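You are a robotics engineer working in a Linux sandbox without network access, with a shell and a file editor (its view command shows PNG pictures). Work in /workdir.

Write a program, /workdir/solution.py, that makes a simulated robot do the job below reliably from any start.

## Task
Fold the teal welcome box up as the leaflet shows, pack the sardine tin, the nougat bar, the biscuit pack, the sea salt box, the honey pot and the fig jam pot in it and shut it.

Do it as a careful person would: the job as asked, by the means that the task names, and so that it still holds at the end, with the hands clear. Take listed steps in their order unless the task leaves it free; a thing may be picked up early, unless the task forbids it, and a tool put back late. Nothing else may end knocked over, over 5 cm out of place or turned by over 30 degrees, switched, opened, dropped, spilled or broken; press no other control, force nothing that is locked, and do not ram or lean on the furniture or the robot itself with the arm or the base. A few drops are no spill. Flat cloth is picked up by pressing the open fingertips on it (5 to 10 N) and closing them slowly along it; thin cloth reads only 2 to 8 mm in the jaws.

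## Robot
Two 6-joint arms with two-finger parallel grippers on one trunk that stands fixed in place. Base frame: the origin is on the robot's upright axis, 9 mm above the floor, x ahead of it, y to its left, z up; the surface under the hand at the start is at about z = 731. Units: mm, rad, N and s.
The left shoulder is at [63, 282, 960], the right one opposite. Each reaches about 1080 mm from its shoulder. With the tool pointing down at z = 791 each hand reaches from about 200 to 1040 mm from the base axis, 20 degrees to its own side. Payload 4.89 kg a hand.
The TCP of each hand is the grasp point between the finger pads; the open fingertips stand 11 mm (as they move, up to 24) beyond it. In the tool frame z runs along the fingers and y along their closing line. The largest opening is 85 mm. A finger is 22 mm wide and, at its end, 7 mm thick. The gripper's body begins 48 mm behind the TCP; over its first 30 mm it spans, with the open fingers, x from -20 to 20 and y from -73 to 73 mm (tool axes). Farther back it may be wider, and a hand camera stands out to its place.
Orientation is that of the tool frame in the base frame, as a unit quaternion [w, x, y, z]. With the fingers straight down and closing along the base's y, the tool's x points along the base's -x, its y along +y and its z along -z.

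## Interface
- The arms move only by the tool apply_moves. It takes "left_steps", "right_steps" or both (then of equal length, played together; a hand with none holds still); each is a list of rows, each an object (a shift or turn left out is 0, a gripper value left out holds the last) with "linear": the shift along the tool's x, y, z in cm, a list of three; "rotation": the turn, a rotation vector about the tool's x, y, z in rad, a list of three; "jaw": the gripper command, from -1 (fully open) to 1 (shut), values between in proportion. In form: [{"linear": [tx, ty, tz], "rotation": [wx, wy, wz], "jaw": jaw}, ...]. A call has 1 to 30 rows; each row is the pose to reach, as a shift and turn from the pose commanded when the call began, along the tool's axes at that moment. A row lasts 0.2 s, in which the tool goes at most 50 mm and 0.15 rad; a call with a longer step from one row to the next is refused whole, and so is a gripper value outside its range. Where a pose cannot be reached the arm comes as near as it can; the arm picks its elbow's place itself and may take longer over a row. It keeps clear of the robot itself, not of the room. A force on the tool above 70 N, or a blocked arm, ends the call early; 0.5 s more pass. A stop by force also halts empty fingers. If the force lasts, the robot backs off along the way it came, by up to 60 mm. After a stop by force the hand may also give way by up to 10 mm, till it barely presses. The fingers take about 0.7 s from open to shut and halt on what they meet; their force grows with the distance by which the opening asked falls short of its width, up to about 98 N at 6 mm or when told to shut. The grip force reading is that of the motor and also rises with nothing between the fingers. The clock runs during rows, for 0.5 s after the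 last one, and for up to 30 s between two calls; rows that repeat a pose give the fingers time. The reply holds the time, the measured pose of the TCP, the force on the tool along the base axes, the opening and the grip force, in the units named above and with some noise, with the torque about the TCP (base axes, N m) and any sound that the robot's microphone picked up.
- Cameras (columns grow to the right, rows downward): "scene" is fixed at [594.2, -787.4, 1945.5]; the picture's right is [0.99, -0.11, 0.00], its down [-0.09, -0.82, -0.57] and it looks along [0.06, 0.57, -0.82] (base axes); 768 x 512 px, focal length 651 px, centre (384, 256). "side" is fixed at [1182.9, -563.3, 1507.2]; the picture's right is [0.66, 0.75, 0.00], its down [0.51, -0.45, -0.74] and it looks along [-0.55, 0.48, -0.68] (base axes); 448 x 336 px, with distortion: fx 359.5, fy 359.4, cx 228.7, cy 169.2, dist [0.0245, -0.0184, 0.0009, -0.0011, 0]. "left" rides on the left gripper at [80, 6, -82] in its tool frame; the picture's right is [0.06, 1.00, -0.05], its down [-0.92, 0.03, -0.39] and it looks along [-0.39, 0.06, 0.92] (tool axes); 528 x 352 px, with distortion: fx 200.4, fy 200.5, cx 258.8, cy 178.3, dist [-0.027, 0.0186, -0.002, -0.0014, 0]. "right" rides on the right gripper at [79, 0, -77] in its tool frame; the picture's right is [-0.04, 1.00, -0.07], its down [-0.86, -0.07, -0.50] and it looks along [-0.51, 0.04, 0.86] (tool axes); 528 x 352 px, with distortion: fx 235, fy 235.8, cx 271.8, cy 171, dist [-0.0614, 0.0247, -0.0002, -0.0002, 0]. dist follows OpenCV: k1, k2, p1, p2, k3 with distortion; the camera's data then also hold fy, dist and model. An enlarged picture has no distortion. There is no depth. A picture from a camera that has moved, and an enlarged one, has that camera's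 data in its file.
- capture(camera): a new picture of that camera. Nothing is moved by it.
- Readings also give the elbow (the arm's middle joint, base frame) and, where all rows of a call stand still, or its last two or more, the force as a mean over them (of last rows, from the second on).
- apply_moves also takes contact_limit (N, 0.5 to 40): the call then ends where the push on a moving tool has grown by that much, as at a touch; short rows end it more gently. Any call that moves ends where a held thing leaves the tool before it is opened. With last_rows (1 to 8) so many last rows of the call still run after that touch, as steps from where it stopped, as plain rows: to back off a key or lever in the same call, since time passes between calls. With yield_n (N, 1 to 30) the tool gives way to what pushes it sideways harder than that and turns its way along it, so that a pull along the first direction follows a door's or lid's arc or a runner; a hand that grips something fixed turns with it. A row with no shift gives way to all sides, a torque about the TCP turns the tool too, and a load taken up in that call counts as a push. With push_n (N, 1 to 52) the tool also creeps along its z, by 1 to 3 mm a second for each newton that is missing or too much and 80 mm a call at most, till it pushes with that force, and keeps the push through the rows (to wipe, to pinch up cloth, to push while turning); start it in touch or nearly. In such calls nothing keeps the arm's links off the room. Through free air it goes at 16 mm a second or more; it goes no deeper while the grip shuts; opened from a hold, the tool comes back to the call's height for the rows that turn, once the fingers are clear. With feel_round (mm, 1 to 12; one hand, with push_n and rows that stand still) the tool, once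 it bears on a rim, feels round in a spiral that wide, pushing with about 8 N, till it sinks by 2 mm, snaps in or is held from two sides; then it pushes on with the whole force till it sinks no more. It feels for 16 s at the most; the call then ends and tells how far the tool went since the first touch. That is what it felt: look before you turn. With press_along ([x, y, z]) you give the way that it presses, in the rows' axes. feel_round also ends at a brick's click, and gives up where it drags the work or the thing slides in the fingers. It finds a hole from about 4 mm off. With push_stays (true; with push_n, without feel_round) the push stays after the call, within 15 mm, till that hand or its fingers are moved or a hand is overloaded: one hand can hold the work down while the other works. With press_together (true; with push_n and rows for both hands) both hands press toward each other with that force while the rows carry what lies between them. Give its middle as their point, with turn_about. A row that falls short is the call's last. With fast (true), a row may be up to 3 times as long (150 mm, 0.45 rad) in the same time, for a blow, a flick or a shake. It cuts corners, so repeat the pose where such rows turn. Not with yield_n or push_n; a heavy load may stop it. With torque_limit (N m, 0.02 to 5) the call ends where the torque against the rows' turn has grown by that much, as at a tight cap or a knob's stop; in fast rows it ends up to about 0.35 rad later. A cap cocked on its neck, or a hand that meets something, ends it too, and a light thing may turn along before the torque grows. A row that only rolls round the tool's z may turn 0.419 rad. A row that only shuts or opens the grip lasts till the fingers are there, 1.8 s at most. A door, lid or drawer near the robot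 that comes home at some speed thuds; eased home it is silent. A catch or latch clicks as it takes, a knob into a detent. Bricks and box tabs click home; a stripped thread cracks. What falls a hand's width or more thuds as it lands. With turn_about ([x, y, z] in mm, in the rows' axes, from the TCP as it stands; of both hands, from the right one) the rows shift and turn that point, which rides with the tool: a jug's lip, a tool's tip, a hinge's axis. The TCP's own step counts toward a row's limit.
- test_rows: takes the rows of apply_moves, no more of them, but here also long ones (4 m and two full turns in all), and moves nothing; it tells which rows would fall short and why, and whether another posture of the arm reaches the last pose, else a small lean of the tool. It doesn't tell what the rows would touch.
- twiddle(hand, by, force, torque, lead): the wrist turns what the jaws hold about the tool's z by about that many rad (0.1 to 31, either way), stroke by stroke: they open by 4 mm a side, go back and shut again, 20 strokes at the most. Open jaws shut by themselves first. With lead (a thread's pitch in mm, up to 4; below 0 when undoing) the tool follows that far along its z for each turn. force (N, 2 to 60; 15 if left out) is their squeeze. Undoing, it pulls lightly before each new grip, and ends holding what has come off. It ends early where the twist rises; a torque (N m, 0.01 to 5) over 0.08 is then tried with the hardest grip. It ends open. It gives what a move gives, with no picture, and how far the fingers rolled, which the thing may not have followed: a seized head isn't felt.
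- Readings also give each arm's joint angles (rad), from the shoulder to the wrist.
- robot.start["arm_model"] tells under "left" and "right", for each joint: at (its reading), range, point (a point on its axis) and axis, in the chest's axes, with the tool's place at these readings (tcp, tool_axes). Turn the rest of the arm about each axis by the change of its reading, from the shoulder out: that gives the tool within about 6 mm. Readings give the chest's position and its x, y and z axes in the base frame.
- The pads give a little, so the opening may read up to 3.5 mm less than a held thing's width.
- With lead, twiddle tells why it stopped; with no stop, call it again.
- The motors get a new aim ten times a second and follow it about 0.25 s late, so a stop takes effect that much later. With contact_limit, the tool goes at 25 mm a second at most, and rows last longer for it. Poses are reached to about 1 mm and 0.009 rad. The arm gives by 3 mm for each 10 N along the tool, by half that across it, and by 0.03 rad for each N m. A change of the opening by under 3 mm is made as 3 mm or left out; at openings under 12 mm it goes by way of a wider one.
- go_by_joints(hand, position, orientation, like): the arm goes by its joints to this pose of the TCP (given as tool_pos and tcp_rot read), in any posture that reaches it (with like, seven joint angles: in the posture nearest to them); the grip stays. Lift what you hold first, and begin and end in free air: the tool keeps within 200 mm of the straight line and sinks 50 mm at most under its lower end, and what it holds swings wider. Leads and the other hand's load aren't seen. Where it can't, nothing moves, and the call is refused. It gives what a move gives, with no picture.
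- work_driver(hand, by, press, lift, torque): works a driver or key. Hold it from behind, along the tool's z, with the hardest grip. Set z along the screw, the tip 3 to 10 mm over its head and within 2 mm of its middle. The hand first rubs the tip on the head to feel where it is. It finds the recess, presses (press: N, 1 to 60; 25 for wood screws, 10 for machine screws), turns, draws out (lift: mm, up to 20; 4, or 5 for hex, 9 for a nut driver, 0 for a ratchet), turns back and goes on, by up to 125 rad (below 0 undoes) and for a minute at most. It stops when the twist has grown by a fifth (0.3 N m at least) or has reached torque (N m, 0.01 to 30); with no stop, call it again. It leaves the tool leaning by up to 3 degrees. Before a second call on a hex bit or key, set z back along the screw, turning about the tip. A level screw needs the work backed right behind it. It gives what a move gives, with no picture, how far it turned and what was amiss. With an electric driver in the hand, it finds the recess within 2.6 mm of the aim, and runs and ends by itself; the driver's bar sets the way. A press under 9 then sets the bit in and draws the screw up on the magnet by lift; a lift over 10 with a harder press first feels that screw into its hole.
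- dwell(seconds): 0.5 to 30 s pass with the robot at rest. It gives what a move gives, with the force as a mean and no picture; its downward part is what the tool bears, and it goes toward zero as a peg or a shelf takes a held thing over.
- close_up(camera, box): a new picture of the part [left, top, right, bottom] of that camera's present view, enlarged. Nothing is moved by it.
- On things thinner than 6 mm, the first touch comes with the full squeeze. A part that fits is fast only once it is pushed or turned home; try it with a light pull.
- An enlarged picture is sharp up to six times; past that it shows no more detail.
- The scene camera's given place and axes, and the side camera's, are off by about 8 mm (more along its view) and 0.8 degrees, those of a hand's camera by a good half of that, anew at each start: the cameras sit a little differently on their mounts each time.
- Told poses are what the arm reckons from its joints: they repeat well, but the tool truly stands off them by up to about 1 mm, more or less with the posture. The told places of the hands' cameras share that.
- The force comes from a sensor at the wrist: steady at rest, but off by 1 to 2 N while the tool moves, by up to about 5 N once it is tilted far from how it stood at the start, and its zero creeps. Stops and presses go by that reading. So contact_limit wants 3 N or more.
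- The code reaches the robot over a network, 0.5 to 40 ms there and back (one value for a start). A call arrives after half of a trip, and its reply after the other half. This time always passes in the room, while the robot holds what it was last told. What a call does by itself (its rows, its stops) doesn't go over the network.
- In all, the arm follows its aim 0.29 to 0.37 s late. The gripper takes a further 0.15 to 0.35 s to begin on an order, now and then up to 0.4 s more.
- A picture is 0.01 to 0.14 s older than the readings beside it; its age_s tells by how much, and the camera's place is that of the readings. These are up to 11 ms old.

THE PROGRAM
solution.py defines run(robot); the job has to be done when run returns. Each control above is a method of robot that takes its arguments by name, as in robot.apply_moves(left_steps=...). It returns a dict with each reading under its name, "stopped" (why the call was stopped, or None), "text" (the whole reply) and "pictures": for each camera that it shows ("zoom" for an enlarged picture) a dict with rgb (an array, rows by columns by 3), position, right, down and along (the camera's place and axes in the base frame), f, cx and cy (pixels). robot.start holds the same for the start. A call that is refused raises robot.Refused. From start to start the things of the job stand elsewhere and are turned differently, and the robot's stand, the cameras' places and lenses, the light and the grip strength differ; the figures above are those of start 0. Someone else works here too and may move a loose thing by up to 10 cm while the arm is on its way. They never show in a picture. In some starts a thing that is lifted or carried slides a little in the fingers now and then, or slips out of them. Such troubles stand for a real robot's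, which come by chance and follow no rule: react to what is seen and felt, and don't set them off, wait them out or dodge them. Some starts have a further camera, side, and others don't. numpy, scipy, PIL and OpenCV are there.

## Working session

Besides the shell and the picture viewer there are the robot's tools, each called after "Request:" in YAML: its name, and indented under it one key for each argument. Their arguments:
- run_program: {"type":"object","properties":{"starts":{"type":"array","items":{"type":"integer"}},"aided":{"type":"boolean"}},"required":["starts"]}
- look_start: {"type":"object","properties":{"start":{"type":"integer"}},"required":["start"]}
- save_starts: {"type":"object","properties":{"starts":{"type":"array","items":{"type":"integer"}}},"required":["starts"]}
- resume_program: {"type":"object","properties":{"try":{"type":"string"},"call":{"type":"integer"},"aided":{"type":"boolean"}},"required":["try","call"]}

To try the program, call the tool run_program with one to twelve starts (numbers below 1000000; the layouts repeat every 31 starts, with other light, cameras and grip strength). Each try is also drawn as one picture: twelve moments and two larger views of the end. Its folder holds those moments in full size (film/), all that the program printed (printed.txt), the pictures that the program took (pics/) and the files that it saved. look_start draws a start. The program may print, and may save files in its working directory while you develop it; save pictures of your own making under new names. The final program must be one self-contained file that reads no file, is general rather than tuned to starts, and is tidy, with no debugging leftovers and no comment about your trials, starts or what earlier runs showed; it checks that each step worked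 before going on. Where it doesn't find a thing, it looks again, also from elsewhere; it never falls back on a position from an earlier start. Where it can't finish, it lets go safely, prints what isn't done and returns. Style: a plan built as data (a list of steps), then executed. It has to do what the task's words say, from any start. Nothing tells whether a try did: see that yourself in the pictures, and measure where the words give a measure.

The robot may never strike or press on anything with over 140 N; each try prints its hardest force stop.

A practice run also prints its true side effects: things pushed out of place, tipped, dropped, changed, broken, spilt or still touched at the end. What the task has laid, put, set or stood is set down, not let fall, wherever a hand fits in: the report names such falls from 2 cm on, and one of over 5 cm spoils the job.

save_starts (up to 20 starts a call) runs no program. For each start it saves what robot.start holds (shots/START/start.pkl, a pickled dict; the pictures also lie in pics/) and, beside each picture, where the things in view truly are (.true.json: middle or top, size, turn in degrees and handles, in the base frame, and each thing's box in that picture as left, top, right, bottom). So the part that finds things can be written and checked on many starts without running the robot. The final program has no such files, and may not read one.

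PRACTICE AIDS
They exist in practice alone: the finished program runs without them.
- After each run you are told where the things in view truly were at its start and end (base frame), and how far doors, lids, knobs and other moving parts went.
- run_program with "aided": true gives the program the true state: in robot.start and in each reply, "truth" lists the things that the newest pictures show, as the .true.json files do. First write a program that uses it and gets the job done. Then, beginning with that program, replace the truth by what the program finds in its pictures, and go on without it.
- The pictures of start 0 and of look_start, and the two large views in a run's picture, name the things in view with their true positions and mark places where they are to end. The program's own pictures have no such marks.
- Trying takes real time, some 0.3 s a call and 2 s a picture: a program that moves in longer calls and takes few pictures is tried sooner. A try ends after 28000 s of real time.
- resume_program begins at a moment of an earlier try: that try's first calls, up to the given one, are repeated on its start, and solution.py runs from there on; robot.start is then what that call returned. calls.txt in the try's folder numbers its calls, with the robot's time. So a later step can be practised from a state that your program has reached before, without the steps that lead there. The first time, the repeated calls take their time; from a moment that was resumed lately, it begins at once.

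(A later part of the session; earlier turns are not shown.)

```bash
cd /workdir; cat src/p1_core.py src/p2_box.py
```

```text
"""Fold the teal welcome box, pack six things in it and shut it.

Most poses are given in the box frame: its origin lies on the table under the middle of the box's
floor, x points to the robot, y to the lid (the robot's right) and z up. Units: mm, degrees, N.
A pose is (fingertip, rotation matrix, opening); an opening of None leaves the jaws as they are.
"""
from contextlib import suppress
from dataclasses import dataclass, replace
from functools import cache
from itertools import product

import cv2
import numpy as np
from scipy.optimize import least_squares
from scipy.spatial.transform import Rotation

X, Y, Z = np.eye(3)
HANDS = ("left", "right")
OTHER = {"left": "right", "right": "left"}
SIDE = {"left": -1, "right": 1}


class Trouble(Exception):
    """A step did not work."""


class Dropped(Trouble):
    """The carried thing left the fingers."""


# ---------------------------------------------------------------------------------- geometry

def vec(*values):
    return np.array(values, float)


def unit(v):
    return v / np.maximum(np.linalg.norm(v, axis=-1, keepdims=True), 1e-9)


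def raised(points, height):
    return np.concatenate([points, np.full((*points.shape[:-1], 1), float(height))], -1)


def ramp(value, zero, one):
    return np.clip((value - zero) / (one - zero), 0, 1)


def cos_sin(angle):
    return np.cos(np.radians(angle)), np.sin(np.radians(angle))


def heading(v):
    return np.degrees(np.arctan2(v[1], v[0]))


def wrap(angle, period=360):
    return (angle + period / 2) % period - period / 2


def turn(axis, angle):
    return cv2.Rodrigues(np.radians(angle) * axis)[0]


def upright(angle):
    """The direction in the y-z plane that lies this far above +y."""
    return vec(0, *cos_sin(angle))


def tool(spin=0.0, lean_x=0.0, lean_y=0.0):
    """Fingers down, the camera turned from +x by spin, the wrist leaning toward +x and +y."""
    return turn(vec(-lean_y, lean_x, 0), 1) @ turn(Z, spin) @ np.diag([1.0, -1.0, -1.0])


def spin_and_lean(rot):
    """The inverse of tool()."""
    up = -rot[:, 2]
    lean = np.degrees(np.arccos(np.clip(up[2], -1, 1))) * up[:2] / max(np.hypot(*up[:2]), 1e-9)
    return vec(heading(turn(vec(lean[1], -lean[0], 0), 1) @ rot[:, 0]), *lean)


@dataclass
class Frame:
    """An upright frame, given in the robot's base frame."""
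    origin: np.ndarray
    yaw: float

    @property
    def rot(self):
        c, s = cos_sin(self.yaw)
        return np.array([[c, -s, 0], [s, c, 0], [0, 0, 1]])

    def to_base(self, points):
        return self.origin + np.asarray(points, float) @ self.rot.T

    def from_base(self, points):
        return (points - self.origin) @ self.rot

    def moved(self, x, y, yaw=0.0, z=0.0):
        return Frame(self.to_base((x, y, z)), self.yaw + yaw)


def rectangle(x0, x1, y0, y1):
    return np.array([(x0, y0), (x1, y0), (x1, y1), (x0, y1)], float)


def edge_normals(outline):
    normals = unit((np.roll(outline, -1, 0) - outline)[:, ::-1] * (1, -1))
    return normals * np.sign(normals[0] @ (outline[0] - outline.mean(0)))


def rim_points(outline, spacing):
    """Points along a convex outline, with their outward normals."""
    points, normals = [], []
    for start, end, normal in zip(outline, np.roll(outline, -1, 0), edge_normals(outline)):
        count = max(1, int(np.linalg.norm(end - start) / spacing))
        points.extend(start + (end - start) * (np.arange(count)[:, None] + 0.5) / count)
        normals.extend([normal] * count)
    return np.array(points), np.array(normals)


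def outside(points, outline):
    """About how far points lie outside a convex outline; below zero they lie inside."""
    normals = edge_normals(outline)
    return (points[..., :2] @ normals.T - np.sum(normals * outline, 1)).max(-1)


def prism(outline, low, high, rot, shift):
    """A convex solid as the normals and offsets of its faces; the two flat faces come first."""
    sides = edge_normals(outline)
    normals = np.vstack([Z, -Z, raised(sides, 0)]) @ rot.T
    return normals, vec(high, -low, *np.sum(sides * outline, 1)) + normals @ shift


def cast(origin, rays, solids):
    """How far each ray goes till it meets a solid, and whether it meets one of the flat faces."""
    depth, flat = np.full(len(rays), np.inf), np.zeros(len(rays), bool)
    for normals, offsets in solids:
        slope = rays @ normals.T + 1e-12
        reach = (offsets - normals @ origin) / slope
        entries = np.where(slope < 0, reach, -np.inf)
        entry = entries.max(1)
        met = (0 < entry) & (entry < np.minimum(depth, np.where(slope > 0, reach, np.inf).min(1)))
        depth[met], flat[met] = entry[met], entries[met].argmax(1) < 2
    return depth, flat


# ---------------------------------------------------------------------------------- the robot

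PAD = 11.0  # half the width of a finger
SHUT_TIP = np.array([(x, side * y, z) for x in (-PAD, PAD) for side in (-1, 1)
                     for y, z in ((7, 0), (12.5, -6))])
WRIST, WRIST_OFFSET, WRIST_LINK, ARM_SPAN = 242.0, 133.6, 100.0, 806.0


def tip_length(gap):
    """How far the fingertips stand beyond the TCP at this opening."""
    return np.sqrt(57.15 ** 2 - (gap / 2 - 5.2) ** 2) - 32.9


def hand_parts(gap):
    """The hand as outlines in the tool's y and z, measured from the fingertips, each with its extent in x."""
    half, body = gap / 2, -78 - tip_length(gap)
    finger = [(PAD, [(half, 0), (half + 7, 0), (half + 12.5, -6), (half + 12.5, -30), (half, -38)]),
              (14, [(half + 12.5, -30), (half + 31, -47), (half + 34, -58), (half + 2, -58), (half + 2, -38)]),
              (19.5, [(half * 0.8, -56), (half + 33, -56), (62 + half / 6, body + 12), (37, body - 15), (5, body)])]
    parts = [(np.array(outline) * (side, 1), -x, x) for x, outline in finger for side in (-1, 1)]
    return parts + [(rectangle(-40, 40, body - 160, body), -56, 40), (rectangle(-45, 45, body - 38, body - 4), 40, 97)]


@cache
def hand_points(gap):
    return np.array([(x, y, z) for outline, low, high in hand_parts(gap) for x in np.linspace(low, high, 5)
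                     for y, z in (*outline, *rim_points(outline, 3)[0])])


def against(point, normal, rot):
    """The pose in which the shut fingers just touch a face at this point."""
    corners = SHUT_TIP @ rot.T
    height = corners @ normal
    weight = np.exp((height.min() - height) / 1.5)
    touching = weight @ corners / weight.sum()
    return point - touching - normal * (height.min() - touching @ normal), rot, 0


class Arms:
    """Moves the hands along lists of poses in the box frame."""

    def __init__(self, robot):
        self.robot = robot
        self.state = robot.start
        self.frame = Frame(vec(760, 0, 740), 180.0)
        chest, axes = vec(*self.state["chest position"]), np.array(self.state["chest axes"])
        self.shoulder = {hand: chest + robot.start["arm_model"][hand]["point"][0] @ axes for hand in HANDS}
        self.aim = {hand: self.tcp(hand) for hand in HANDS}
        self.gap = {hand: min(self.width(hand), 85.0) for hand in HANDS}
        self.pressing = set()
        self.clicks = 0

    def tcp(self, hand):
        w, x, y, z = self.state[hand + "_tcp_rot"]
        return vec(*self.state[hand + "_tool_pos"]), Rotation.from_quat([x, y, z, w]).as_matrix()

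    def pose(self, hand):
        """The measured fingertip and rotation."""
        tcp, rot = self.tcp(hand)
        return self.frame.from_base(tcp + tip_length(self.gap[hand]) * rot[:, 2]), self.frame.rot.T @ rot

    def width(self, hand):
        return self.state[hand + "_width"]

    def grip(self, hand):
        return self.state[hand + "_grasp_force"]

    def force(self, hand):
        return vec(*self.state[hand + "_wrist_force"]) @ self.frame.rot

    def solids(self):
        """Both hands in the base frame, a little enlarged and without their cameras."""
        solids = []
        for hand in HANDS:
            tcp, rot = self.tcp(hand)
            gap = np.clip(self.width(hand), 0, 85)
            solids += [prism(outline + 4 * unit(outline - outline.mean(0)), low - 3, high + 3, rot[:, [1, 2, 0]],
                             tcp + tip_length(gap) * rot[:, 2]) for outline, low, high in hand_parts(gap)[:-1]]
        return solids

    def posture(self, hand, tcp, rot):
        """The arm's heading, its stretch and its last joint's angle at a pose in the base frame."""
        wrist = tcp - WRIST * rot[:, 2] - self.shoulder[hand]
        offset = SIDE[hand] * WRIST_OFFSET
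        ahead = np.sqrt(max(wrist[:2] @ wrist[:2] - offset ** 2, 1.0))
        pan = heading(wrist) - heading((ahead, offset))
        across = vec(*cos_sin(pan + 90), 0)
        link = np.cross(rot[:, 2], across)
        link /= np.linalg.norm(link)
        stretch = np.linalg.norm(wrist - offset * across - WRIST_LINK * link)
        return pan, stretch, heading(-link @ rot)

    def lack(self, hand, pose, frame=None):
        """How much too far away a pose is; below zero it can be reached."""
        frame = frame or self.frame
        rot = frame.rot @ pose[1]
        tcp = frame.to_base(pose[0]) - tip_length(pose[2] or 0) * rot[:, 2]
        _, stretch, roll = self.posture(hand, tcp, rot)
        return stretch - ARM_SPAN if abs(roll) < 168 else np.inf

    def least_lean(self, hand, path_of):
        """The least lean toward the robot at which the hand reaches all of path_of(lean)."""
        for lean in range(0, 31, 3):
            if all(self.lack(hand, pose) < 0 for pose in path_of(lean)):
                return lean
        raise Trouble(f"the {hand} hand cannot reach its work")

    def within_reach(self, hand, pose):
        """The pose, with the wrist leaning toward the shoulder as far as is needed to reach it."""
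        tip, rot, gap = pose
        axis = unit(np.cross(Z, self.frame.from_base(self.shoulder[hand]) - tip))
        for lean in range(0, 60, 2):
            if self.lack(hand, (tip, turn(axis, lean) @ rot, self.gap[hand] if gap is None else gap)) < 0:
                return tip, turn(axis, lean) @ rot, gap
        return pose

    def _rows(self, paths, step):
        """Cut equally long lists of poses into rows (tcp, rotation, opening) in the base frame."""
        def numbers(hand, tip, rot, gap):
            pan, _, roll = self.posture(hand, tip - tip_length(gap) * rot[:, 2], rot)
            spin, *lean = spin_and_lean(rot)
            wound = pan + 180 + roll
            return vec(*tip, wound + wrap(spin - wound), *lean, gap)

        now = {}
        for hand in paths:
            tcp, rot = self.aim[hand]
            now[hand] = numbers(hand, tcp + tip_length(self.gap[hand]) * rot[:, 2], rot, self.gap[hand])
        rows = {hand: [] for hand in paths}
        for poses in zip(*paths.values()):
            goal, count = {}, 1
            for hand, (tip, rot, gap) in zip(paths, poses):
                self.gap[hand] = self.gap[hand] if gap is None else float(np.clip(gap, 0, 85))
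                goal[hand] = numbers(hand, self.frame.to_base(tip), self.frame.rot @ rot, self.gap[hand])
                change = goal[hand] - now[hand]
                spin, lean = np.radians([abs(change[3]), np.hypot(*change[4:6])])
                angle = np.sqrt(spin ** 2 + lean ** 2 + spin * lean)
                length = np.linalg.norm(change[:3]) + 24 * angle + 0.15 * abs(change[6])
                count = max(count, int(np.ceil(max(length / step, angle / 0.14))))
            for hand, pose in zip(paths, poses):
                for q in np.linspace(now[hand], goal[hand], count + 1)[1:]:
                    rot = tool(*q[3:6])
                    rows[hand].append((q[:3] - tip_length(q[6]) * rot[:, 2], rot,
                                       None if pose[2] is None else self.gap[hand]))
            now = goal
        return rows

    def _step(self, hand, row):
        tcp, rot = self.aim[hand]
        step = {"linear": (rot.T @ (row[0] - tcp) / 10).tolist(),
                "rotation": Rotation.from_matrix(rot.T @ row[1]).as_rotvec().tolist()}
        return step if row[2] is None else {**step, "jaw": 1 - 2 * row[2] / 85}

    def move_together(self, paths, step=45.0, wait=0, carrying=False, **options):
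        rows = {hand: path + path[-1:] * wait for hand, path in self._rows(paths, step).items()}
        while any(rows.values()):
            steps = {hand + "_steps": [self._step(hand, row) for row in rows[hand][:30]] for hand in rows}
            self.state = self.robot.apply_moves(**steps, **options)
            stopped, text = self.state["stopped"], self.state["text"]
            self.clicks += sum(line.count("click") for line in text.splitlines() if line.startswith("heard"))
            short = "out of reach" in text or "passed its limit" in text
            for hand in rows:
                lost_aim = stopped or short or "push_n" in options
                self.aim[hand] = self.tcp(hand) if lost_aim else rows[hand][:30][-1][:2]
            done = 30
            if stopped and "held thing" in stopped:
                if carrying:
                    raise Dropped("it slipped out of the fingers")
                # Card that lay against both fingers counts as held: go on from that row.
                done = int(stopped.split()[3].rstrip(":")) - 1
            elif stopped and "contact_limit" in options:
                return
            elif stopped or short:
                raise Trouble(stopped or "a pose was out of reach")
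            rows = {hand: path[min(done, len(path) - bool(stopped)):] for hand, path in rows.items()}

    def move(self, hand, *poses, **options):
        self.move_together({hand: poses}, **options)

    def move_gently(self, hand, *poses):
        self.move(hand, *poses, step=5, contact_limit=25)
        if self.state["stopped"]:
            raise Trouble("the card has caught on something")

    def settle(self, hand):
        """In free air: count further moves from where the hand really is."""
        self.aim[hand] = self.tcp(hand)

    def route(self, hand, pose, height):
        """Straight up to the height, across, and straight down to the pose."""
        tip, rot = self.pose(hand)
        return [self.within_reach(hand, (vec(*tip[:2], max(tip[2], height)), rot, None)),
                self.within_reach(hand, (vec(*pose[0][:2], max(pose[0][2], height)), *pose[1:])), pose]

    def travel(self, hand, pose, height=95.0, **options):
        self.move(hand, *self.route(hand, pose, height), wait=1, **options)
        self.settle(hand)

    def hover(self, hand, tip, rot, gap=None, height=95.0):
        """Travel to a place where the hand's lean does not matter."""
        self.travel(hand, self.within_reach(hand, (vec(*tip), rot, gap)), height)

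    def rest_pose(self, hand):
        """Out of the other hand's way, with a view of the hand's own half of the table."""
        place = self.frame.from_base(vec(600, -SIDE[hand] * 400, self.frame.origin[2] + 350))
        return place, self.frame.rot.T @ tool(180, -12), 0

    def rest(self, *hands, height=180.0):
< truncated lines 356-404 >
def blank_panels():
    """Each panel's parent, the way it extends from its crease, and its outline, beginning on the crease."""
    def mirrored(*corners):
        return np.array([*corners, *((-x, y) for x, y in corners[::-1])])

    panels = {"floor": (None, Y, mirrored((HALF_X, -HALF_Y), (HALF_X, HALF_Y))),
              "front wall": ("floor", -Y, mirrored((98, -HALF_Y), (98, -135.7))),
              "wall top": ("front wall", -Y, mirrored((93.5, -135.7), (93.5, -142.5))),
              "inner wall": ("wall top", -Y, mirrored((93.5, -142.5), (90.5, FRONT_EDGE))),
              "back wall": ("floor", Y, mirrored((HALF_X, HALF_Y), (HALF_X, 135.6))),
              "lid": ("back wall", Y, mirrored((LID_HALF, 135.6), (LID_HALF, 298.6))),
              "flap": ("lid", Y, mirrored((86.5, 298.6), (75.5, FLAP_EDGE)))}
    for name, sign in (("far", -1), ("near", 1)):
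        def outline(*corners):
            return np.array(corners) * (sign, 1)

        side = name + " side"
        panels[side] = "floor", sign * X, outline((HALF_X, -EAR_HINGE), (SIDE_EDGE, -EAR_HINGE),
                                                  (SIDE_EDGE, EAR_HINGE), (HALF_X, EAR_HINGE))
        for ear, end, tip in ((" front ear", -1, 142), (" back ear", 1, 139)):
            panels[name + ear] = side, end * Y, (1, end) * outline(
                (100, EAR_HINGE), (144, EAR_HINGE), (144, tip - 19), (134, tip), (100, tip))
        panels[name + " wing"] = "lid", sign * X, outline(
            (LID_HALF, 140), (106, 147), (120, 163), (132, 187), (132, 274), (LID_HALF, 291))
    return panels


PANELS = blank_panels()
LOCKED = ("far side", "near side", "far front ear", "near front ear", "front wall", "wall top", "inner wall")


def panel_poses(frame, angles):
    """For each panel, the rotation and shift that take the flat blank's points into the base frame."""
    poses = {None: (frame.rot, frame.origin)}
    for name, (parent, way, outline) in PANELS.items():
        rot, shift = poses[parent]
        crease, fold = vec(*outline[0], CARD / 2), turn(np.cross(way, Z), angles[name])
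        poses[name] = rot @ fold, shift + rot @ (crease - fold @ crease)
    del poses[None]
    return poses


def panel_solids(frame, angles):
    return {name: prism(PANELS[name][2], 0, CARD, *pose) for name, pose in panel_poses(frame, angles).items()}


def lid_slope(angles):
    """The angle at which the open lid's end is seen from the back wall's crease."""
    return angles["back wall"] + 0.8 * angles["lid"]


def hanging_on(panel):
    """The panel and all that turn with it."""
    return [panel] + [name for child in PANELS if PANELS[child][0] == panel for name in hanging_on(child)]


# ---------------------------------------------------------------------------------- seeing the box

def sample(image, pixels):
    """The image's values at these pixels; NaN outside it."""
    flat = pixels.reshape(-1, 2).astype(np.float32)
    grid = np.resize(flat, (len(flat) // 1024 + 1, 1024, 2))
    values = cv2.remap(image, grid, None, cv2.INTER_LINEAR, borderValue=(np.nan,) * 4)
    return values.reshape(-1, *image.shape[2:])[:len(flat)].reshape(*pixels.shape[:-1], *image.shape[2:])


def without_print(paint, size):
    return cv2.morphologyEx(paint, cv2.MORPH_CLOSE, cv2.getStructuringElement(cv2.MORPH_ELLIPSE, (int(size) | 1,) * 2))


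def mean_of_seen(values):
    return np.nansum(values, 0) / np.maximum(np.isfinite(values).sum(0), 1)


class View:
    """One picture, with its camera's place and the hands that may hide parts of it."""

    def __init__(self, camera, picture, hands, error):
        self.camera, self.hands = camera, hands
        self.rgb = picture["rgb"].astype(np.float32)
        self.told = vec(*picture["position"]), np.column_stack([picture[key] for key in ("right", "down", "along")])
        self.focal = vec(picture["f"], picture.get("fy", picture["f"]))
        self.centre = vec(picture["cx"], picture["cy"]) - 0.5
        self.dist = vec(*picture.get("dist", np.zeros(5)))
        self.correct(error)
        red, green, blue = cv2.split(cv2.GaussianBlur(self.rgb, (0, 0), 0.6))
        self.cool = (green + blue) / 2 - red
        self.teal = ramp(self.cool / (red + green + blue + 15), 0.03, 0.14) * ramp(
            abs(green - blue) / (green + blue + 15), 0.21, 0.14)
        self.colours = {}

    def correct(self, error):
        place, axes = self.told
        self.place, self.axes = place + axes @ error[:3], axes @ turn(error[3:], 1)

    def project(self, points):
        x, y, depth = np.moveaxis((points - self.place) @ self.axes, -1, 0)
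        x, y = x / np.maximum(depth, 1), y / np.maximum(depth, 1)
        k1, k2, p1, p2, k3 = self.dist
        r2 = np.minimum(x * x + y * y, 2.8)
        scale = 1 + r2 * (k1 + r2 * (k2 + r2 * k3)) + 2 * np.clip(p1 * y + p2 * x, -0.01, 0.01)
        return self.centre + self.focal * np.stack([x * scale + p2 * r2, y * scale + p1 * r2], -1)

    def rays(self, pixels):
        plain = cv2.undistortPoints(((pixels - self.centre) / self.focal).reshape(-1, 1, 2), np.eye(3), self.dist)
        return raised(plain[:, 0], 1) @ self.axes.T

    def hidden(self, points):
        """Which points lie behind a hand."""
        depth = cast(self.place, points.reshape(-1, 3) - self.place, self.hands)[0]
        return depth.reshape(points.shape[:-1]) < 1

    def without_hands(self, image):
        """The image with NaN where a hand is in the way."""
        pixels = np.stack(np.meshgrid(*(np.arange(4, size, 8) for size in image.shape[::-1])), -1)
        covered = np.isfinite(cast(self.place, self.rays(pixels), self.hands)[0]).reshape(pixels.shape[:2])
        return np.where(cv2.resize(covered.astype(np.uint8), image.shape[::-1]), np.nan, image)


def find_edges(view, frame, angles, reach):
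    """Match the box's expected outline with the edges of teal in the picture, up to `reach` pixels away.

    Returns {panel: (flat points, pixels found, outward normals)} and the number of points tried.
    """
    solids = list(panel_solids(frame, angles).values())
    steps = np.arange(-reach - 2, reach + 2.1, 0.5)
    matches, tried = {}, 0
    for name, (rot, shift) in panel_poses(frame, angles).items():
        flat, outward = rim_points(PANELS[name][2], 6)
        flat = raised(flat, CARD * ((view.place - shift) @ rot[:, 2] > 0))
        points = flat @ rot.T + shift
        pixels = view.project(points)
        along = view.project(points + np.cross(Z, raised(outward, 0)) @ rot.T) - pixels
        normals = unit(along[:, ::-1] * (1, -1))
        normals *= np.sign(np.sum(normals * (view.project(points + raised(outward, 0) @ rot.T) - pixels), 1))[:, None]
        profile = pixels[:, None] + steps[:, None] * normals[:, None]
        cool, teal = sample(view.cool, profile), sample(view.teal, profile)
        usable = np.isfinite(cool).all(1) & ~view.hidden(points)
        for offset in (-4, -1.5, 1.5, 4):
            usable &= cast(view.place, view.rays(pixels + offset * normals), solids)[1] == (offset < 0)
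        fall = np.nan_to_num(cool[:, 3:-5] - cool[:, 5:-3])
        fits = (teal[:, :-8] > 0.6) & (teal[:, 8:] < 0.4)
        best = np.argmax(fall * fits * (1 - 0.4 * abs(steps[4:-4]) / reach), 1)
        weight = np.maximum(fall, 0) ** 2 * (abs(np.arange(fall.shape[1]) - best[:, None]) <= 3) + 1e-9
        found = pixels + normals * (weight @ steps[4:-4] / weight.sum(1))[:, None]
        keep = usable & fits[np.arange(len(best)), best]
        matches[name] = flat[keep], found[keep], normals[keep]
        tried += usable.sum()
    return matches, tried


class Eyes:
    """Keeps the box frame and the panels' angles in line with the pictures."""

    def __init__(self, arms, angles):
        self.arms, self.angles = arms, angles
        self.errors = {camera: np.zeros(6) for camera in (*HANDS, "scene")}

    def look(self, camera):
        picture = self.arms.robot.capture(camera=camera)["pictures"][camera]
        return View(camera, picture, self.arms.solids(), self.errors[camera])

    def search(self, views, span, span_yaw):
        """Shift the box to where the most of it falls on teal, from coarse to fine."""
        poses = panel_poses(Frame(np.zeros(3), 0), self.angles)
        teals, points = [view.without_hands(view.teal) for view in views], []
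        for name, (rot, shift) in poses.items():
            flat, outward = rim_points(PANELS[name][2], 35)
            points.extend(raised(flat - 4 * outward, CARD) @ rot.T + shift)
        while span > 8:
            frame = self.arms.frame
            shifts = raised(np.array(list(product(np.linspace(-span, span, 17), repeat=2))), 0)
            yaws = frame.yaw + np.linspace(-span_yaw, span_yaw, 11)
            placed = np.array([Frame(frame.origin, yaw).to_base(points) + shifts[:, None] for yaw in yaws])
            score = mean_of_seen([sample(teal, view.project(placed)) for view, teal in zip(views, teals)]).mean(-1)
            i, j = np.unravel_index(score.argmax(), score.shape)
            self.arms.frame = Frame(frame.origin + shifts[j], yaws[i])
            span, span_yaw = span / 4, span_yaw / 3

    def fit(self, views, height_doubt=0.0, cameras=(), reaches=(12, 6, 3)):
        """Fit the box's outline to the views, along with the errors of the given cameras' mounts.

        Returns for each view the share of the visible outline that was found where it belongs.
        """
        frame, angles, errors = self.arms.frame, dict(self.angles), dict(self.errors)
        loose = [name for name, angle in angles.items() if angle not in (0, 90)]
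        doubt = vec(30, 30, 8, height_doubt, *[5] * len(loose), *[4, 4, 7, 0.6, 0.6, 0.6] * len(cameras))

        def adopt(scaled):
            change = scaled * doubt
            self.arms.frame = frame.moved(*change[:4])
            self.angles.update({name: angles[name] + step for name, step in zip(loose, change[4:])})
            for camera, step in zip(cameras, change[4 + len(loose):].reshape(-1, 6)):
                self.errors[camera] = errors[camera] + step
            for view in views:
                view.correct(self.errors[view.camera])

        def misses(scaled):
            adopt(scaled)
            poses = panel_poses(self.arms.frame, self.angles)
            parts = []
            for view, match in zip(views, matches):
                points = np.vstack([flat @ poses[name][0].T + poses[name][1] for name, (flat, _, _) in match.items()])
                _, found, normals = map(np.vstack, zip(*match.values()))
                parts.append(np.sum((view.project(points) - found) * normals, 1))
            return parts

        scaled = np.zeros(len(doubt))
        for reach in reaches:
            matches, tried = zip(*(find_edges(view, self.arms.frame, self.angles, reach) for view in views))
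            scaled = least_squares(lambda scaled: np.concatenate([*misses(scaled), 0.7 * scaled]), scaled,
                                   loss="cauchy", f_scale=reach / 4, max_nfev=15).x
            good = [np.sum(abs(part) < 1.3) for part in misses(scaled)]
        return good / np.maximum(tried, 25)

    def track_box(self, hand):
        """Find the box again from where the hand is; if it has moved far, search for it."""
        frame, angles = self.arms.frame, dict(self.angles)
        views = [self.look(hand)]
        if self.fit(views)[0] > 0.6:
            return
        self.arms.frame = frame
        self.angles.update(angles)
        views += [self.look("scene"), self.look(OTHER[hand])]
        self.search(views, 120, 30)
        if self.fit(views, reaches=(16, 10, 6, 3)).max() < 0.6:
            self.arms.frame = frame
            self.angles.update(angles)
            raise Trouble("the box is not seen clearly")

    def agreement(self, view, panel, choices):
        """How well the picture agrees with each choice of angles for a panel and those that hang on it."""
        frame, moving = self.arms.frame, hanging_on(panel)
        region = np.zeros(view.teal.shape, np.uint8)
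        for choice in choices:
            poses = panel_poses(frame, {**self.angles, **choice})
            for name in moving:
                corners = view.project(raised(PANELS[name][2], CARD / 2) @ poses[name][0].T + poses[name][1])
                cv2.fillConvexPoly(region, np.clip(corners, -2000, 2000).astype(np.int32), 1)
        pixels = np.argwhere(cv2.dilate(region, np.ones((7, 7))))[:, ::-1]
        pixels = pixels[np.random.default_rng(0).permutation(len(pixels))[:9000]]
        rays, seen = view.rays(pixels), view.teal[pixels[:, 1], pixels[:, 0]] - 0.6
        others = [solid for name, solid in panel_solids(frame, self.angles).items() if name not in moving]
        depth, teal = cast(view.place, rays, others)
        hands = cast(view.place, rays, view.hands)[0]
        scores = []
        for choice in choices:
            solids = panel_solids(frame, {**self.angles, **choice})
            own_depth, own_teal = cast(view.place, rays, [solids[name] for name in moving])
            scores.append(seen @ (np.where(own_depth < depth, own_teal, teal) & np.isinf(hands)))
        return np.array(scores)

    def choose(self, view, panel, ranges):
        """Adopt the mix of angles from these ranges that agrees best with the picture."""
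        choices = [dict(zip(ranges, angles)) for angles in product(*ranges.values())]
        self.angles.update(choices[self.agreement(view, panel, choices).argmax()])

    def measure_angle(self, hand, panel):
        """A panel's angle: by its brown cut edge where that shows against the card, else by its outline."""
        view, angles = self.look(hand), np.arange(0.5, 125, 1.5)
        flat, outward = rim_points(PANELS[panel][2], 2)
        edge = raised(flat[outward @ PANELS[panel][1][:2] > 0.99], CARD / 2)
        poses = [panel_poses(self.arms.frame, {**self.angles, panel: angle})[panel] for angle in angles]
        stripes = view.without_hands(without_print(view.teal, 13) - view.teal)
        brown = np.array([np.nan_to_num(sample(stripes, view.project(edge @ rot.T + shift))).mean() for rot, shift in poses])
        if brown.max() > 0.6:
            self.angles[panel] = angles[np.convolve(brown, np.ones(3), "same").argmax()]
        else:
            self.choose(view, panel, {panel: angles})
        return self.angles[panel]

    def measure_front(self, hand):
        self.choose(self.look(hand), "front wall", {"front wall": range(1, 95, 7), "wall top": range(1, 50, 15)})
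        return self.angles["front wall"]

    def measure_lid(self, hand):
        self.choose(self.look(hand), "back wall", {"back wall": range(1, 50, 3), "lid": range(-3, 50, 4)})
        return lid_slope(self.angles)

    def lid_is_shut(self, hand):
        view = self.look(hand)
        self.angles.update(dict.fromkeys(hanging_on("back wall"), 90.0))
        self.choose(view, "lid", {"lid": np.arange(60, 99, 1.0), "flap": (90, 40)})
        return self.angles["lid"] > 87 and self.angles["flap"] == 90
```

```bash
cd /workdir; sed -n 352,396p src/p1_core.py; sed -n 1,10p src/p2_box.py; cat src/p3_things.py src/p4_survey.py
```

```text
        place = self.frame.from_base(vec(600, -SIDE[hand] * 400, self.frame.origin[2] + 350))
        return place, self.frame.rot.T @ tool(180, -12), 0

    def rest(self, *hands, height=180.0):
        self.move_together({hand: self.route(hand, self.rest_pose(hand), height) for hand in hands}, wait=1)
        for hand in hands:
            self.settle(hand)

    def lower(self, hand, pose, limit, **options):
        """Go down gently till something is met; returns how far above the pose that was."""
        self.move(hand, pose, step=4, contact_limit=limit, **options)
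        self.settle(hand)
        return self.pose(hand)[0][2] - pose[0][2]

    def touch(self, hand, place, rot):
        """Set the shut fingers on the flat card; returns the force reading from before the touch."""
        self.travel(hand, against(vec(*place, 14), Z, rot))
        free = self.force(hand)
        for depth in (-3, -7, -11):
            self.move(hand, against(vec(*place, depth), Z, rot), step=4)
            if (self.force(hand) - free)[2] > 5:
                return free
        raise Trouble("the card is not felt where it was seen")

    def press(self, hand, place, rot, force):
        """Hold the card down, with no sideways push, until the hand is moved again."""
        free, shift = self.touch(hand, place, rot), np.zeros(3)
        self.settle(hand)
        self.pressing.add(hand)
        for _ in range(3):
            self.move(hand, (self.pose(hand)[0] + shift, rot, None), wait=4,
                      push_n=force, push_stays=True, press_along=(-Z @ rot).tolist())
            felt = self.force(hand) - free
            if np.hypot(*felt[:2]) < 3 and felt[2] > 0.8 * force:
                break
            shift = vec(*felt[:2], 0) / 3.5

    def lift_off(self, hand):
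        if hand in self.pressing:
            self.pressing.remove(hand)
            self.settle(hand)
            tip, rot = self.pose(hand)
            self.move(hand, (tip + 100 * Z, rot, None), step=25, wait=1)
            self.settle(hand)


# ---------------------------------------------------------------------------------- the box

HALF_X, HALF_Y, LID_HALF = 96.5, 86.5, 92.0
WALL, LID, FLAP, CARD = 49.1, 163.0, 40.2, 3.0
SIDE_EDGE, FRONT_EDGE, FLAP_EDGE, EAR_HINGE = 145.6, -189.3, 338.8, 83.3


def blank_panels():
    """Each panel's parent, the way it extends from its crease, and its outline, beginning on the crease."""

# ---------------------------------------------------------------------------------- seeing the things

@dataclass
class Thing:
    """A thing to pack: its looks, its size (length, width, height) and, once seen, its foot's frame."""
    name: str
    size: np.ndarray
    paint: str
    painted_share: float = 1.0
    painted_sides: bool = True
    lid: str = None  # a round pot has a lid of this colour round its painted label
    frame: Frame = None

    def outline(self):
        if self.lid:
            return np.column_stack(cos_sin(np.arange(0, 360, 22.5))) * self.size[0] / 2
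        return rectangle(-1, 1, -1, 1) * self.size[:2] / 2

    def painted_outline(self):
        return self.outline() * self.painted_share

    def footprint(self):
        return self.frame.to_base(raised(self.outline(), 0))

    def rim(self):
        return np.vstack([self.footprint(), self.frame.to_base(raised(rim_points(self.outline(), 6)[0], 0))])


THINGS = {thing.name: thing for thing in (
    Thing("sardine tin", vec(83, 49, 22), "blue", 0.91, False),
    Thing("nougat bar", vec(81, 32.5, 22), "red"),
    Thing("biscuit pack", vec(66, 44.5, 30), "green"),
    Thing("sea salt box", vec(42, 42, 34), "white"),
    Thing("honey pot", vec(42, 42, 38), "white", 0.76, False, "gold"),
    Thing("fig jam pot", vec(42, 42, 38), "white", 0.76, False, "purple"))}

CELL = 3.0  # of the maps of the table


def colour_maps(view, table_points):
    """How much each pixel looks like the table and like each paint, judged against the table's colour."""
    rgb = cv2.GaussianBlur(view.rgb, (0, 0), 0.6) + 8
    pixels = view.project(table_points[~view.hidden(table_points)])
    colours = sample(rgb, pixels)[sample(view.teal, pixels) < 0.1]
    wood = np.median(colours if len(colours) > 10 else rgb.reshape(-1, 3), 0)
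    tint, wood_tint = -np.diff(np.log(rgb)), -np.diff(np.log(wood))
    redness, yellowness = np.moveaxis(tint, -1, 0)
    red, light, _ = np.moveaxis(rgb / wood, -1, 0)
    strength = max(np.linalg.norm(wood_tint), 0.1)
    along, across = tint @ wood_tint / strength ** 2, abs(tint @ (wood_tint[::-1] * (1, -1))) / strength
    maps = {
        "table": ramp(abs(along - 1.35), 0.85, 0.65) * ramp(across - 0.1 * strength, 0.09, 0.05) * ramp(light, 0.4, 0.55),
        "strange": np.log1p(np.hypot(np.linalg.norm(tint - wood_tint, axis=2) / 0.2, ramp(light, 1, 0.4))),
        "wood": ramp(along, 0.45, 0.7) * ramp(across, 0.3, 0.2) * ramp(light, 0.25, 0.4),
        "white": ramp(along, 0.7, 0.4) * ramp(np.hypot(redness, yellowness), 0.4, 0.28) * ramp(light, 0.35, 0.6),
        "blue": ramp(yellowness, -0.14, -0.3) * ramp(redness, -0.05, -0.2),
        "red": ramp(redness - wood_tint[0], 0.18, 0.45) * ramp(red, 0.3, 0.55),
        "green": ramp(redness - wood_tint[0] / 2, 0, -0.12) * ramp(yellowness, 0.22, 0.4),
        "gold": ramp(yellowness, 0.25, 0.5) * ramp(redness, 0, 0.08) * ramp(light, 0.5, 0.7),
        "purple": ramp(light, 0.8, 0.5) * ramp(redness, 0.1, 0.3)}
    maps["ground"] = np.maximum(maps["wood"], view.teal)
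    return {name: image.astype(np.float32) for name, image in maps.items()}


def stencil(outline, inner, outer):
    """An averaging filter over the band between two distances from an outline."""
    cells = np.arange(-24, 25) * CELL
    distance = outside(np.stack(np.meshgrid(cells, cells, indexing="ij"), -1), outline)
    weight = ramp(distance, inner - 1.5, inner + 1.5) * ramp(distance, outer + 1.5, outer - 1.5)
    return (weight / weight.sum()).astype(np.float32)


def grid_around(centre, span_x, span_y):
    cells = np.meshgrid(np.arange(-span_x, span_x, CELL), np.arange(-span_y, span_y, CELL), indexing="ij")
    return centre + raised(np.stack(cells, -1), 0)


def likeness(view, thing, grid):
    """For each cell: how much the thing seems to stand there (NaN if out of sight), and its turn."""
    pixels = view.project(grid + thing.size[2] * (0.5 if thing.painted_sides else 1) * Z)

    def mean(image, weights):
        return cv2.filter2D(np.nan_to_num(image), -1, weights)

    paint = without_print(np.nan_to_num(sample(view.colours[thing.paint], pixels)), 1 if thing.lid else 5)
    yaws = np.arange(0, 1 if thing.lid else 180, 15)
    outlines = [thing.painted_outline() @ turn(Z, -yaw)[:2, :2] for yaw in yaws]
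    band = (9, 18) if thing.painted_sides else (1, 6)
    paint = cv2.GaussianBlur(paint, (0, 0), 1.5) if thing.painted_sides else paint
    scores = np.array([mean(paint, stencil(outline, -50, -1) - stencil(outline, *band)) for outline in outlines])
    circle = THINGS["honey pot"].outline()
    ground = sample(view.colours["ground"], pixels)
    score = scores.max(0) * ramp(mean(ground, stencil(circle, 30, 48)), 0.1, 0.3)
    if thing.lid:
        score *= ramp(mean(sample(view.colours[thing.lid], pixels), stencil(circle, -4, 0)), 0, 0.45)
    hidden = np.kron(view.hidden(grid[::4, ::4]), np.ones((4, 4), bool))[:len(grid), :grid.shape[1]]
    return np.where(np.isnan(ground) | hidden, np.nan, score), yaws[scores.argmax(0)]


def fit_thing(views, thing):
    """Fit the thing's painted shape to the views; returns it and the share of its edge that was found."""
    scales = [view.focal[0] / np.linalg.norm(thing.frame.origin - view.place) for view in views]
    paints = [without_print(view.colours[thing.paint], 2 + (2 if thing.lid else 7) * scale)
              for view, scale in zip(views, scales)]

    def changed(scaled):
        x, y, yaw, wider, taller = scaled * (15, 15, 25, 0.05, 0.05)
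        return replace(thing, frame=thing.frame.moved(x, y, yaw), size=thing.size * (1 + vec(wider, wider, taller)))

    def corners(view, guess):
        heights = (guess.size[2], 0) if thing.painted_sides else guess.size[2:]
        return view.project(guess.frame.to_base(np.vstack([raised(guess.painted_outline(), z) for z in heights])))

    def match(view, paint, guess, reach):
        pixels = corners(view, guess)
        hull = cv2.convexHull(pixels.astype(np.float32), returnPoints=False)[:, 0]
        mixes, normals, pick = [], [], np.eye(len(pixels))
        for i, j, normal in zip(hull, np.roll(hull, -1), edge_normals(pixels[hull])):
            for share in np.linspace(0, 1, 3 + int(np.linalg.norm(pixels[i] - pixels[j]) / 4))[1:-1]:
                mixes.append(pick[i] * (1 - share) + pick[j] * share)
                normals.append(normal)
        mixes, normals, steps = np.array(mixes), np.array(normals), np.arange(-reach, reach + 0.1, 0.25)
        profile = np.nan_to_num(sample(paint, (mixes @ pixels)[:, None] + steps[:, None] * normals[:, None]))
        gain = np.cumsum(profile - 0.45, 1)
        keep = (gain.max(1) > 0.5) & (gain.max(1) > gain[:, -1] + 0.5)
        found = mixes @ pixels + (steps[gain.argmax(1), None] + 0.125) * normals
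        return (mixes[keep], found[keep], normals[keep]), len(keep)

    def misses(scaled, matches):
        guess = changed(scaled)
        return np.concatenate([*(np.sum((mixes @ corners(view, guess) - found) * normals, 1) / max(1, 1.6 * scale)
                                 for view, scale, (mixes, found, normals) in zip(views, scales, matches)),
                               np.tile(scaled / 4, 25)])

    scaled = np.zeros(5)
    for reach in (7, 5, 4, 3):
        matches, tried = zip(*(match(view, paint, changed(scaled), reach) for view, paint in zip(views, paints)))
        scaled = least_squares(misses, scaled, args=(matches,), loss="soft_l1", f_scale=reach / 4, max_nfev=15).x
    return changed(scaled), np.sum(abs(misses(scaled, matches)[:-125]) < 1.3) / sum(tried)


def stands_free(view, thing):
    """The share of the thing's surroundings that shows the table or the box."""
    body = thing.frame.to_base(np.vstack([raised(thing.outline(), z) for z in (0, thing.size[2])]))
    pixels, normals = rim_points(cv2.convexHull(view.project(body).astype(np.float32))[:, 0], 2)
    margin = 1.5 + 5 * view.focal[0] / np.linalg.norm(thing.frame.origin - view.place)
    return np.nan_to_num(sample(view.colours["ground"], pixels + margin * normals)).mean()


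def locate(views, thing, grid, prior=1.0):
    """The thing where it is most likely to stand on the grid, and how sure that is, from 0 to 1."""
    scores, yaws = map(np.array, zip(*(likeness(view, thing, grid) for view in views)))
    seen, scores = np.isfinite(scores).sum(0), np.nan_to_num(scores)
    near = np.array([cv2.dilate(score, np.ones((3, 3))) for score in scores])
    total = prior * (near.sum(0) / np.maximum(seen, min(len(views), 1.5)) + scores.max(0)) / 2
    best = thing, 0.0
    for _ in range(4):
        i, j = np.unravel_index(total.argmax(), total.shape)
        if total[i, j] <= max(best[1], 0.1):
            break
        frame = Frame(grid[i, j], yaws[scores[:, i, j].argmax(), i, j])
        clear = [view for view, score in zip(views, near[:, i, j]) if score > 0.6 * near[:, i, j].max()]
        guess, share = max((fit_thing(clear, replace(thing, frame=frame.moved(0, 0, yaw)))
                            for yaw in ((0, 60, 120) if thing.painted_sides else (0,))), key=lambda fit: fit[1])
        free = ramp(np.mean([stands_free(view, guess) for view in clear]), 0.1, 0.6)
        best = max(best, (guess, total[i, j] * share ** 2 * free), key=lambda found: found[1])
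        total[max(i - 10, 0):i + 11, max(j - 10, 0):j + 11] = 0
    return best

# ---------------------------------------------------------------------------------- the table

MAP_MIDDLE, MAP_SPAN = vec(810, 0), vec(450, 900)


class Job:
    """The robot and all that it knows about the work."""

    def __init__(self, robot):
        self.arms = Arms(robot)
        self.angles = dict.fromkeys(PANELS, 0.0)
        self.eyes = Eyes(self.arms, self.angles)
        self.views, self.things = [], {}
        self.table_points = self.table_outline = self.work_place = self.carrier = None
        self.fixtures = np.zeros((2 * MAP_SPAN).astype(int), np.float32)

    def look(self, camera):
        view = self.eyes.look(camera)
        view.colours = colour_maps(view, self.table_points)
        tray = view.project(self.arms.frame.to_base(np.vstack([raised(PANELS["floor"][2], z) for z in (0, WALL)])))
        cv2.fillConvexPoly(view.colours["ground"], cv2.convexHull(np.clip(tray, -2000, 2000).astype(np.int32)), 1)
        return view

    def relief(self, without=None):
        others = [thing for name, thing in self.things.items() if name != without]
        return Relief(self.fixtures, self.arms.frame, self.angles, others)


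class Relief:
    """A map of heights over the table, one cell to the millimetre."""

    def __init__(self, fixtures, frame, angles=None, things=()):
        self.corner = vec(*(MAP_MIDDLE - MAP_SPAN), frame.origin[2])
        self.grown = {0: fixtures.copy()}
        for name, (rot, shift) in (panel_poses(frame, angles) if angles else {}).items():
            self.add(raised(filled(PANELS[name][2]), CARD) @ rot.T + shift)
            self.add(raised(rim_points(PANELS[name][2], 1)[0], 0) @ rot.T + shift)
        for thing in things:
            self.add(thing.frame.to_base(raised(filled(thing.outline()), thing.size[2])))

    def cells(self, points):
        cells = np.clip(np.rint(points[..., :2] - self.corner[:2]), 0, 2 * MAP_SPAN - 1).astype(int)
        return cells[..., 0], cells[..., 1]

    def add(self, points):
        np.maximum.at(self.grown[0], self.cells(points), points[:, 2] - self.corner[2])

    def depth(self, points, margin):
        """How far the deepest of the points lies under what stands within the margin of it."""
        if margin not in self.grown:
            disc = cv2.getStructuringElement(cv2.MORPH_ELLIPSE, (2 * margin + 1,) * 2)
            self.grown[margin] = cv2.dilate(self.grown[0], disc)
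        return np.max(self.grown[margin][self.cells(points)] - points[..., 2], -1) + self.corner[2]


def filled(outline):
    spans = [np.arange(low, high, 0.8) for low, high in zip(outline.min(0), outline.max(0))]
    points = np.stack(np.meshgrid(*spans), -1).reshape(-1, 2)
    return points[outside(points, outline) <= 0]


def hand_at(frame, pose):
    """The hand's points in the base frame at a pose in this frame."""
    return hand_points(round(pose[2])) @ (frame.rot @ pose[1]).T + frame.to_base(pose[0])


def find_blank(job):
    """Find the flat box and, from several views of it and a touch, how the cameras really sit."""
    arms, eyes = job.arms, job.eyes
    cameras = tuple(eyes.errors)
    eyes.errors = dict.fromkeys(cameras, np.zeros(6))
    arms.rest(*HANDS)
    job.views = [eyes.look(camera) for camera in cameras]
    eyes.search(job.views, 320, 60)
    if eyes.fit(job.views, 10, cameras, (16, 10, 6, 3)).max() < 0.6:
        raise Trouble("the flat box is not found")
    for hand, y in (("left", -10), ("right", 150)):
        for tip, rot in (((60, y, 130), tool(0, 18)), ((50, y - 40, 110), tool(85, 0, -20)),
                         ((50, y + 40, 110), tool(-85, 0, 20))):
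            arms.hover(hand, tip, rot, 0)
            job.views.append(eyes.look(hand))
        if hand == "right":
            arms.touch(hand, (0, 60), arms.within_reach(hand, (vec(0, 60, 30), tool(), 0))[1])
            tip, rot = arms.pose(hand)
            arms.frame = arms.frame.moved(0, 0, z=(tip + SHUT_TIP @ rot.T)[:, 2].min() - CARD)
        arms.rest(hand)
    eyes.errors = dict.fromkeys(cameras, np.zeros(6))
    shares = eyes.fit(job.views, 0.1, cameras)
    if min(*shares[3:], shares[:2].max()) < 0.8:
        raise Trouble("the views of the box do not agree")


def on_map(view, image, points):
    return np.where(view.hidden(points), np.nan, sample(image, view.project(points)))


def table_outline(views, grid, middle):
    """The rectangle around the middle along whose sides the table's colour ends in all views."""
    slopes = []
    for view in views:
        strange = on_map(view, np.where(cv2.dilate(view.teal, np.ones((7, 7))) > 0.3, np.nan, view.colours["strange"]), grid)
        slopes.append(np.stack(np.gradient(strange), -1).reshape(-1, 2))
    slope, cells = np.nansum(slopes, 0) / np.maximum(np.isfinite(slopes).sum(0), 2), (grid - middle).reshape(-1, 3)[:, :2]

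    def edge(angle, nearest):
        way = vec(*cos_sin(angle))
        steps = np.bincount(np.clip(cells @ way / 6, 0, 199).astype(int), slope @ way, 200)
        steps = np.convolve(steps, (0.5, 1, 0.5), "same") * (np.arange(200) > nearest / 6)
        return steps.max(), steps.argmax() * 6 + 3

    yaw = max(range(130, 231), key=lambda yaw: edge(yaw, 100)[0] + edge(yaw - 90, 200)[0] + edge(yaw + 180, 150)[0])
    near, left = edge(yaw, 100)[1], edge(yaw - 90, 260)[1]
    far, right = edge(yaw + 180, 540 - near)[1], edge(yaw + 90, 1000 - left)[1]
    return Frame(middle, yaw).to_base(raised(rectangle(-far, near, -left, right), 0))[:, :2]


def map_table(job):
    """Find the table's outline and all that stands on it."""
    frame, views = job.arms.frame, job.views
    around, outward = rim_points(rectangle(-SIDE_EDGE, 60, FRONT_EDGE, FLAP_EDGE), 10)
    for view in views:
        view.colours = colour_maps(view, frame.to_base(raised(around + 25 * outward, 0)))
    grid = grid_around(vec(*MAP_MIDDLE, frame.origin[2]), *MAP_SPAN)[1::2, 1::2]
    job.table_outline = table_outline(views, grid, frame.origin)
    for name in reversed(THINGS):
        find_thing(job, name, views[:3])
    standing = outside(grid, job.table_outline) < -8
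    job.table_points = grid[standing & (mean_of_seen([on_map(view, view.colours["table"], grid) for view in views]) > 0.5)][::7]
    for _, _, outline in PANELS.values():
        standing &= outside(frame.from_base(grid), outline) > 6
    for thing in job.things.values():
        standing &= outside(grid, thing.footprint()[:, :2]) > 15
    heights = np.zeros(standing.shape, np.float32)
    for z in range(0, 200, 25):
        standing[standing] = mean_of_seen([on_map(view, view.colours["wood"], grid[standing] + z * Z) for view in views]) < 0.25
        standing = cv2.morphologyEx(standing.astype(np.uint8), cv2.MORPH_OPEN, np.ones((6, 6))) > 0
        heights[standing] = z + 25
    job.fixtures = np.kron(heights, np.ones((6, 6), np.float32))


def look_at(job, point, distance=260):
    """Bring the nearer hand's camera over a point in the base frame; the other hand makes way."""
    arms = job.arms
    hand = min(HANDS, key=lambda hand: np.linalg.norm(arms.shoulder[hand] - point))
    facing, point = heading(arms.shoulder[hand] - point) - arms.frame.yaw, arms.frame.from_base(point)
    relief = job.relief()
    for farther, lean in product((0, 40, 80, 120), range(0, 51, 5)):
        rot = turn(Z, facing) @ tool(0, lean)
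        pose = point + rot @ (vec(-80, 0, 91) + (distance + farther) * vec(0.26, 0, -0.966)), rot, 85
        if arms.lack(hand, pose) < -5 and relief.depth(hand_at(arms.frame, pose), 15) < -15:
            fly(job, hand, pose, relief)
            return job.look(hand)
    raise Trouble("no camera can be brought over it")


def fly(job, hand, pose, relief, below=0.0, **options):
    """Travel to the pose, just high enough for the hand and for what hangs this far below the fingertips."""
    arms = job.arms
    if np.linalg.norm(arms.pose(OTHER[hand])[0] - arms.rest_pose(OTHER[hand])[0]) > 20:
        arms.rest(OTHER[hand])
    line = arms.frame.to_base(np.linspace(arms.pose(hand)[0], pose[0], 60) * (1, 1, 0))
    height = min(relief.depth(line, 50), 150) + below + 16
    arms.travel(hand, pose, height, **options)


def unclaimed(job, name, grid):
    """How likely each cell is as a thing's place: on the table, and where no other thing stands."""
    free = np.where(outside(grid, job.table_outline) < 20, 1, 0.5)
    for other in job.things.values():
        if other.name != name:
            free *= np.linalg.norm((grid - other.frame.origin)[..., :2], axis=-1) > 25
    return free


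def find_near(job, name, point):
    """Look closely for a thing around a point; returns the view if it is there."""
    view = look_at(job, point + 20 * Z)
    grid = grid_around(point, 180, 180)
    thing, sureness = locate([view], THINGS[name], grid, unclaimed(job, name, grid))
    if sureness > 0.35 or sureness > 0.12 and np.linalg.norm(thing.frame.origin - point) < 10:
        job.things[name] = thing
        return view


def find_thing(job, name, views=None):
    """Look for a thing all over the table: from afar, then closely wherever it may be."""
    frame = job.arms.frame
    if not views:
        job.arms.rest(*HANDS)
        views = [job.look(camera) for camera in job.eyes.errors]
    grid = grid_around(vec(*MAP_MIDDLE, frame.origin[2]), *MAP_SPAN)
    thing, sureness = locate(views, THINGS[name], grid, unclaimed(job, name, grid))
    if sureness > 0.45:
        job.things[name] = thing
        return
    places = frame.to_base([(x, y, 0) for y in (-300, 0, 250, 480) for x in (60, -150)])
    if not any(find_near(job, name, point) for point in [*([thing.frame.origin] if sureness else []), *places]):
        raise Trouble(f"the {name} is not found")
```

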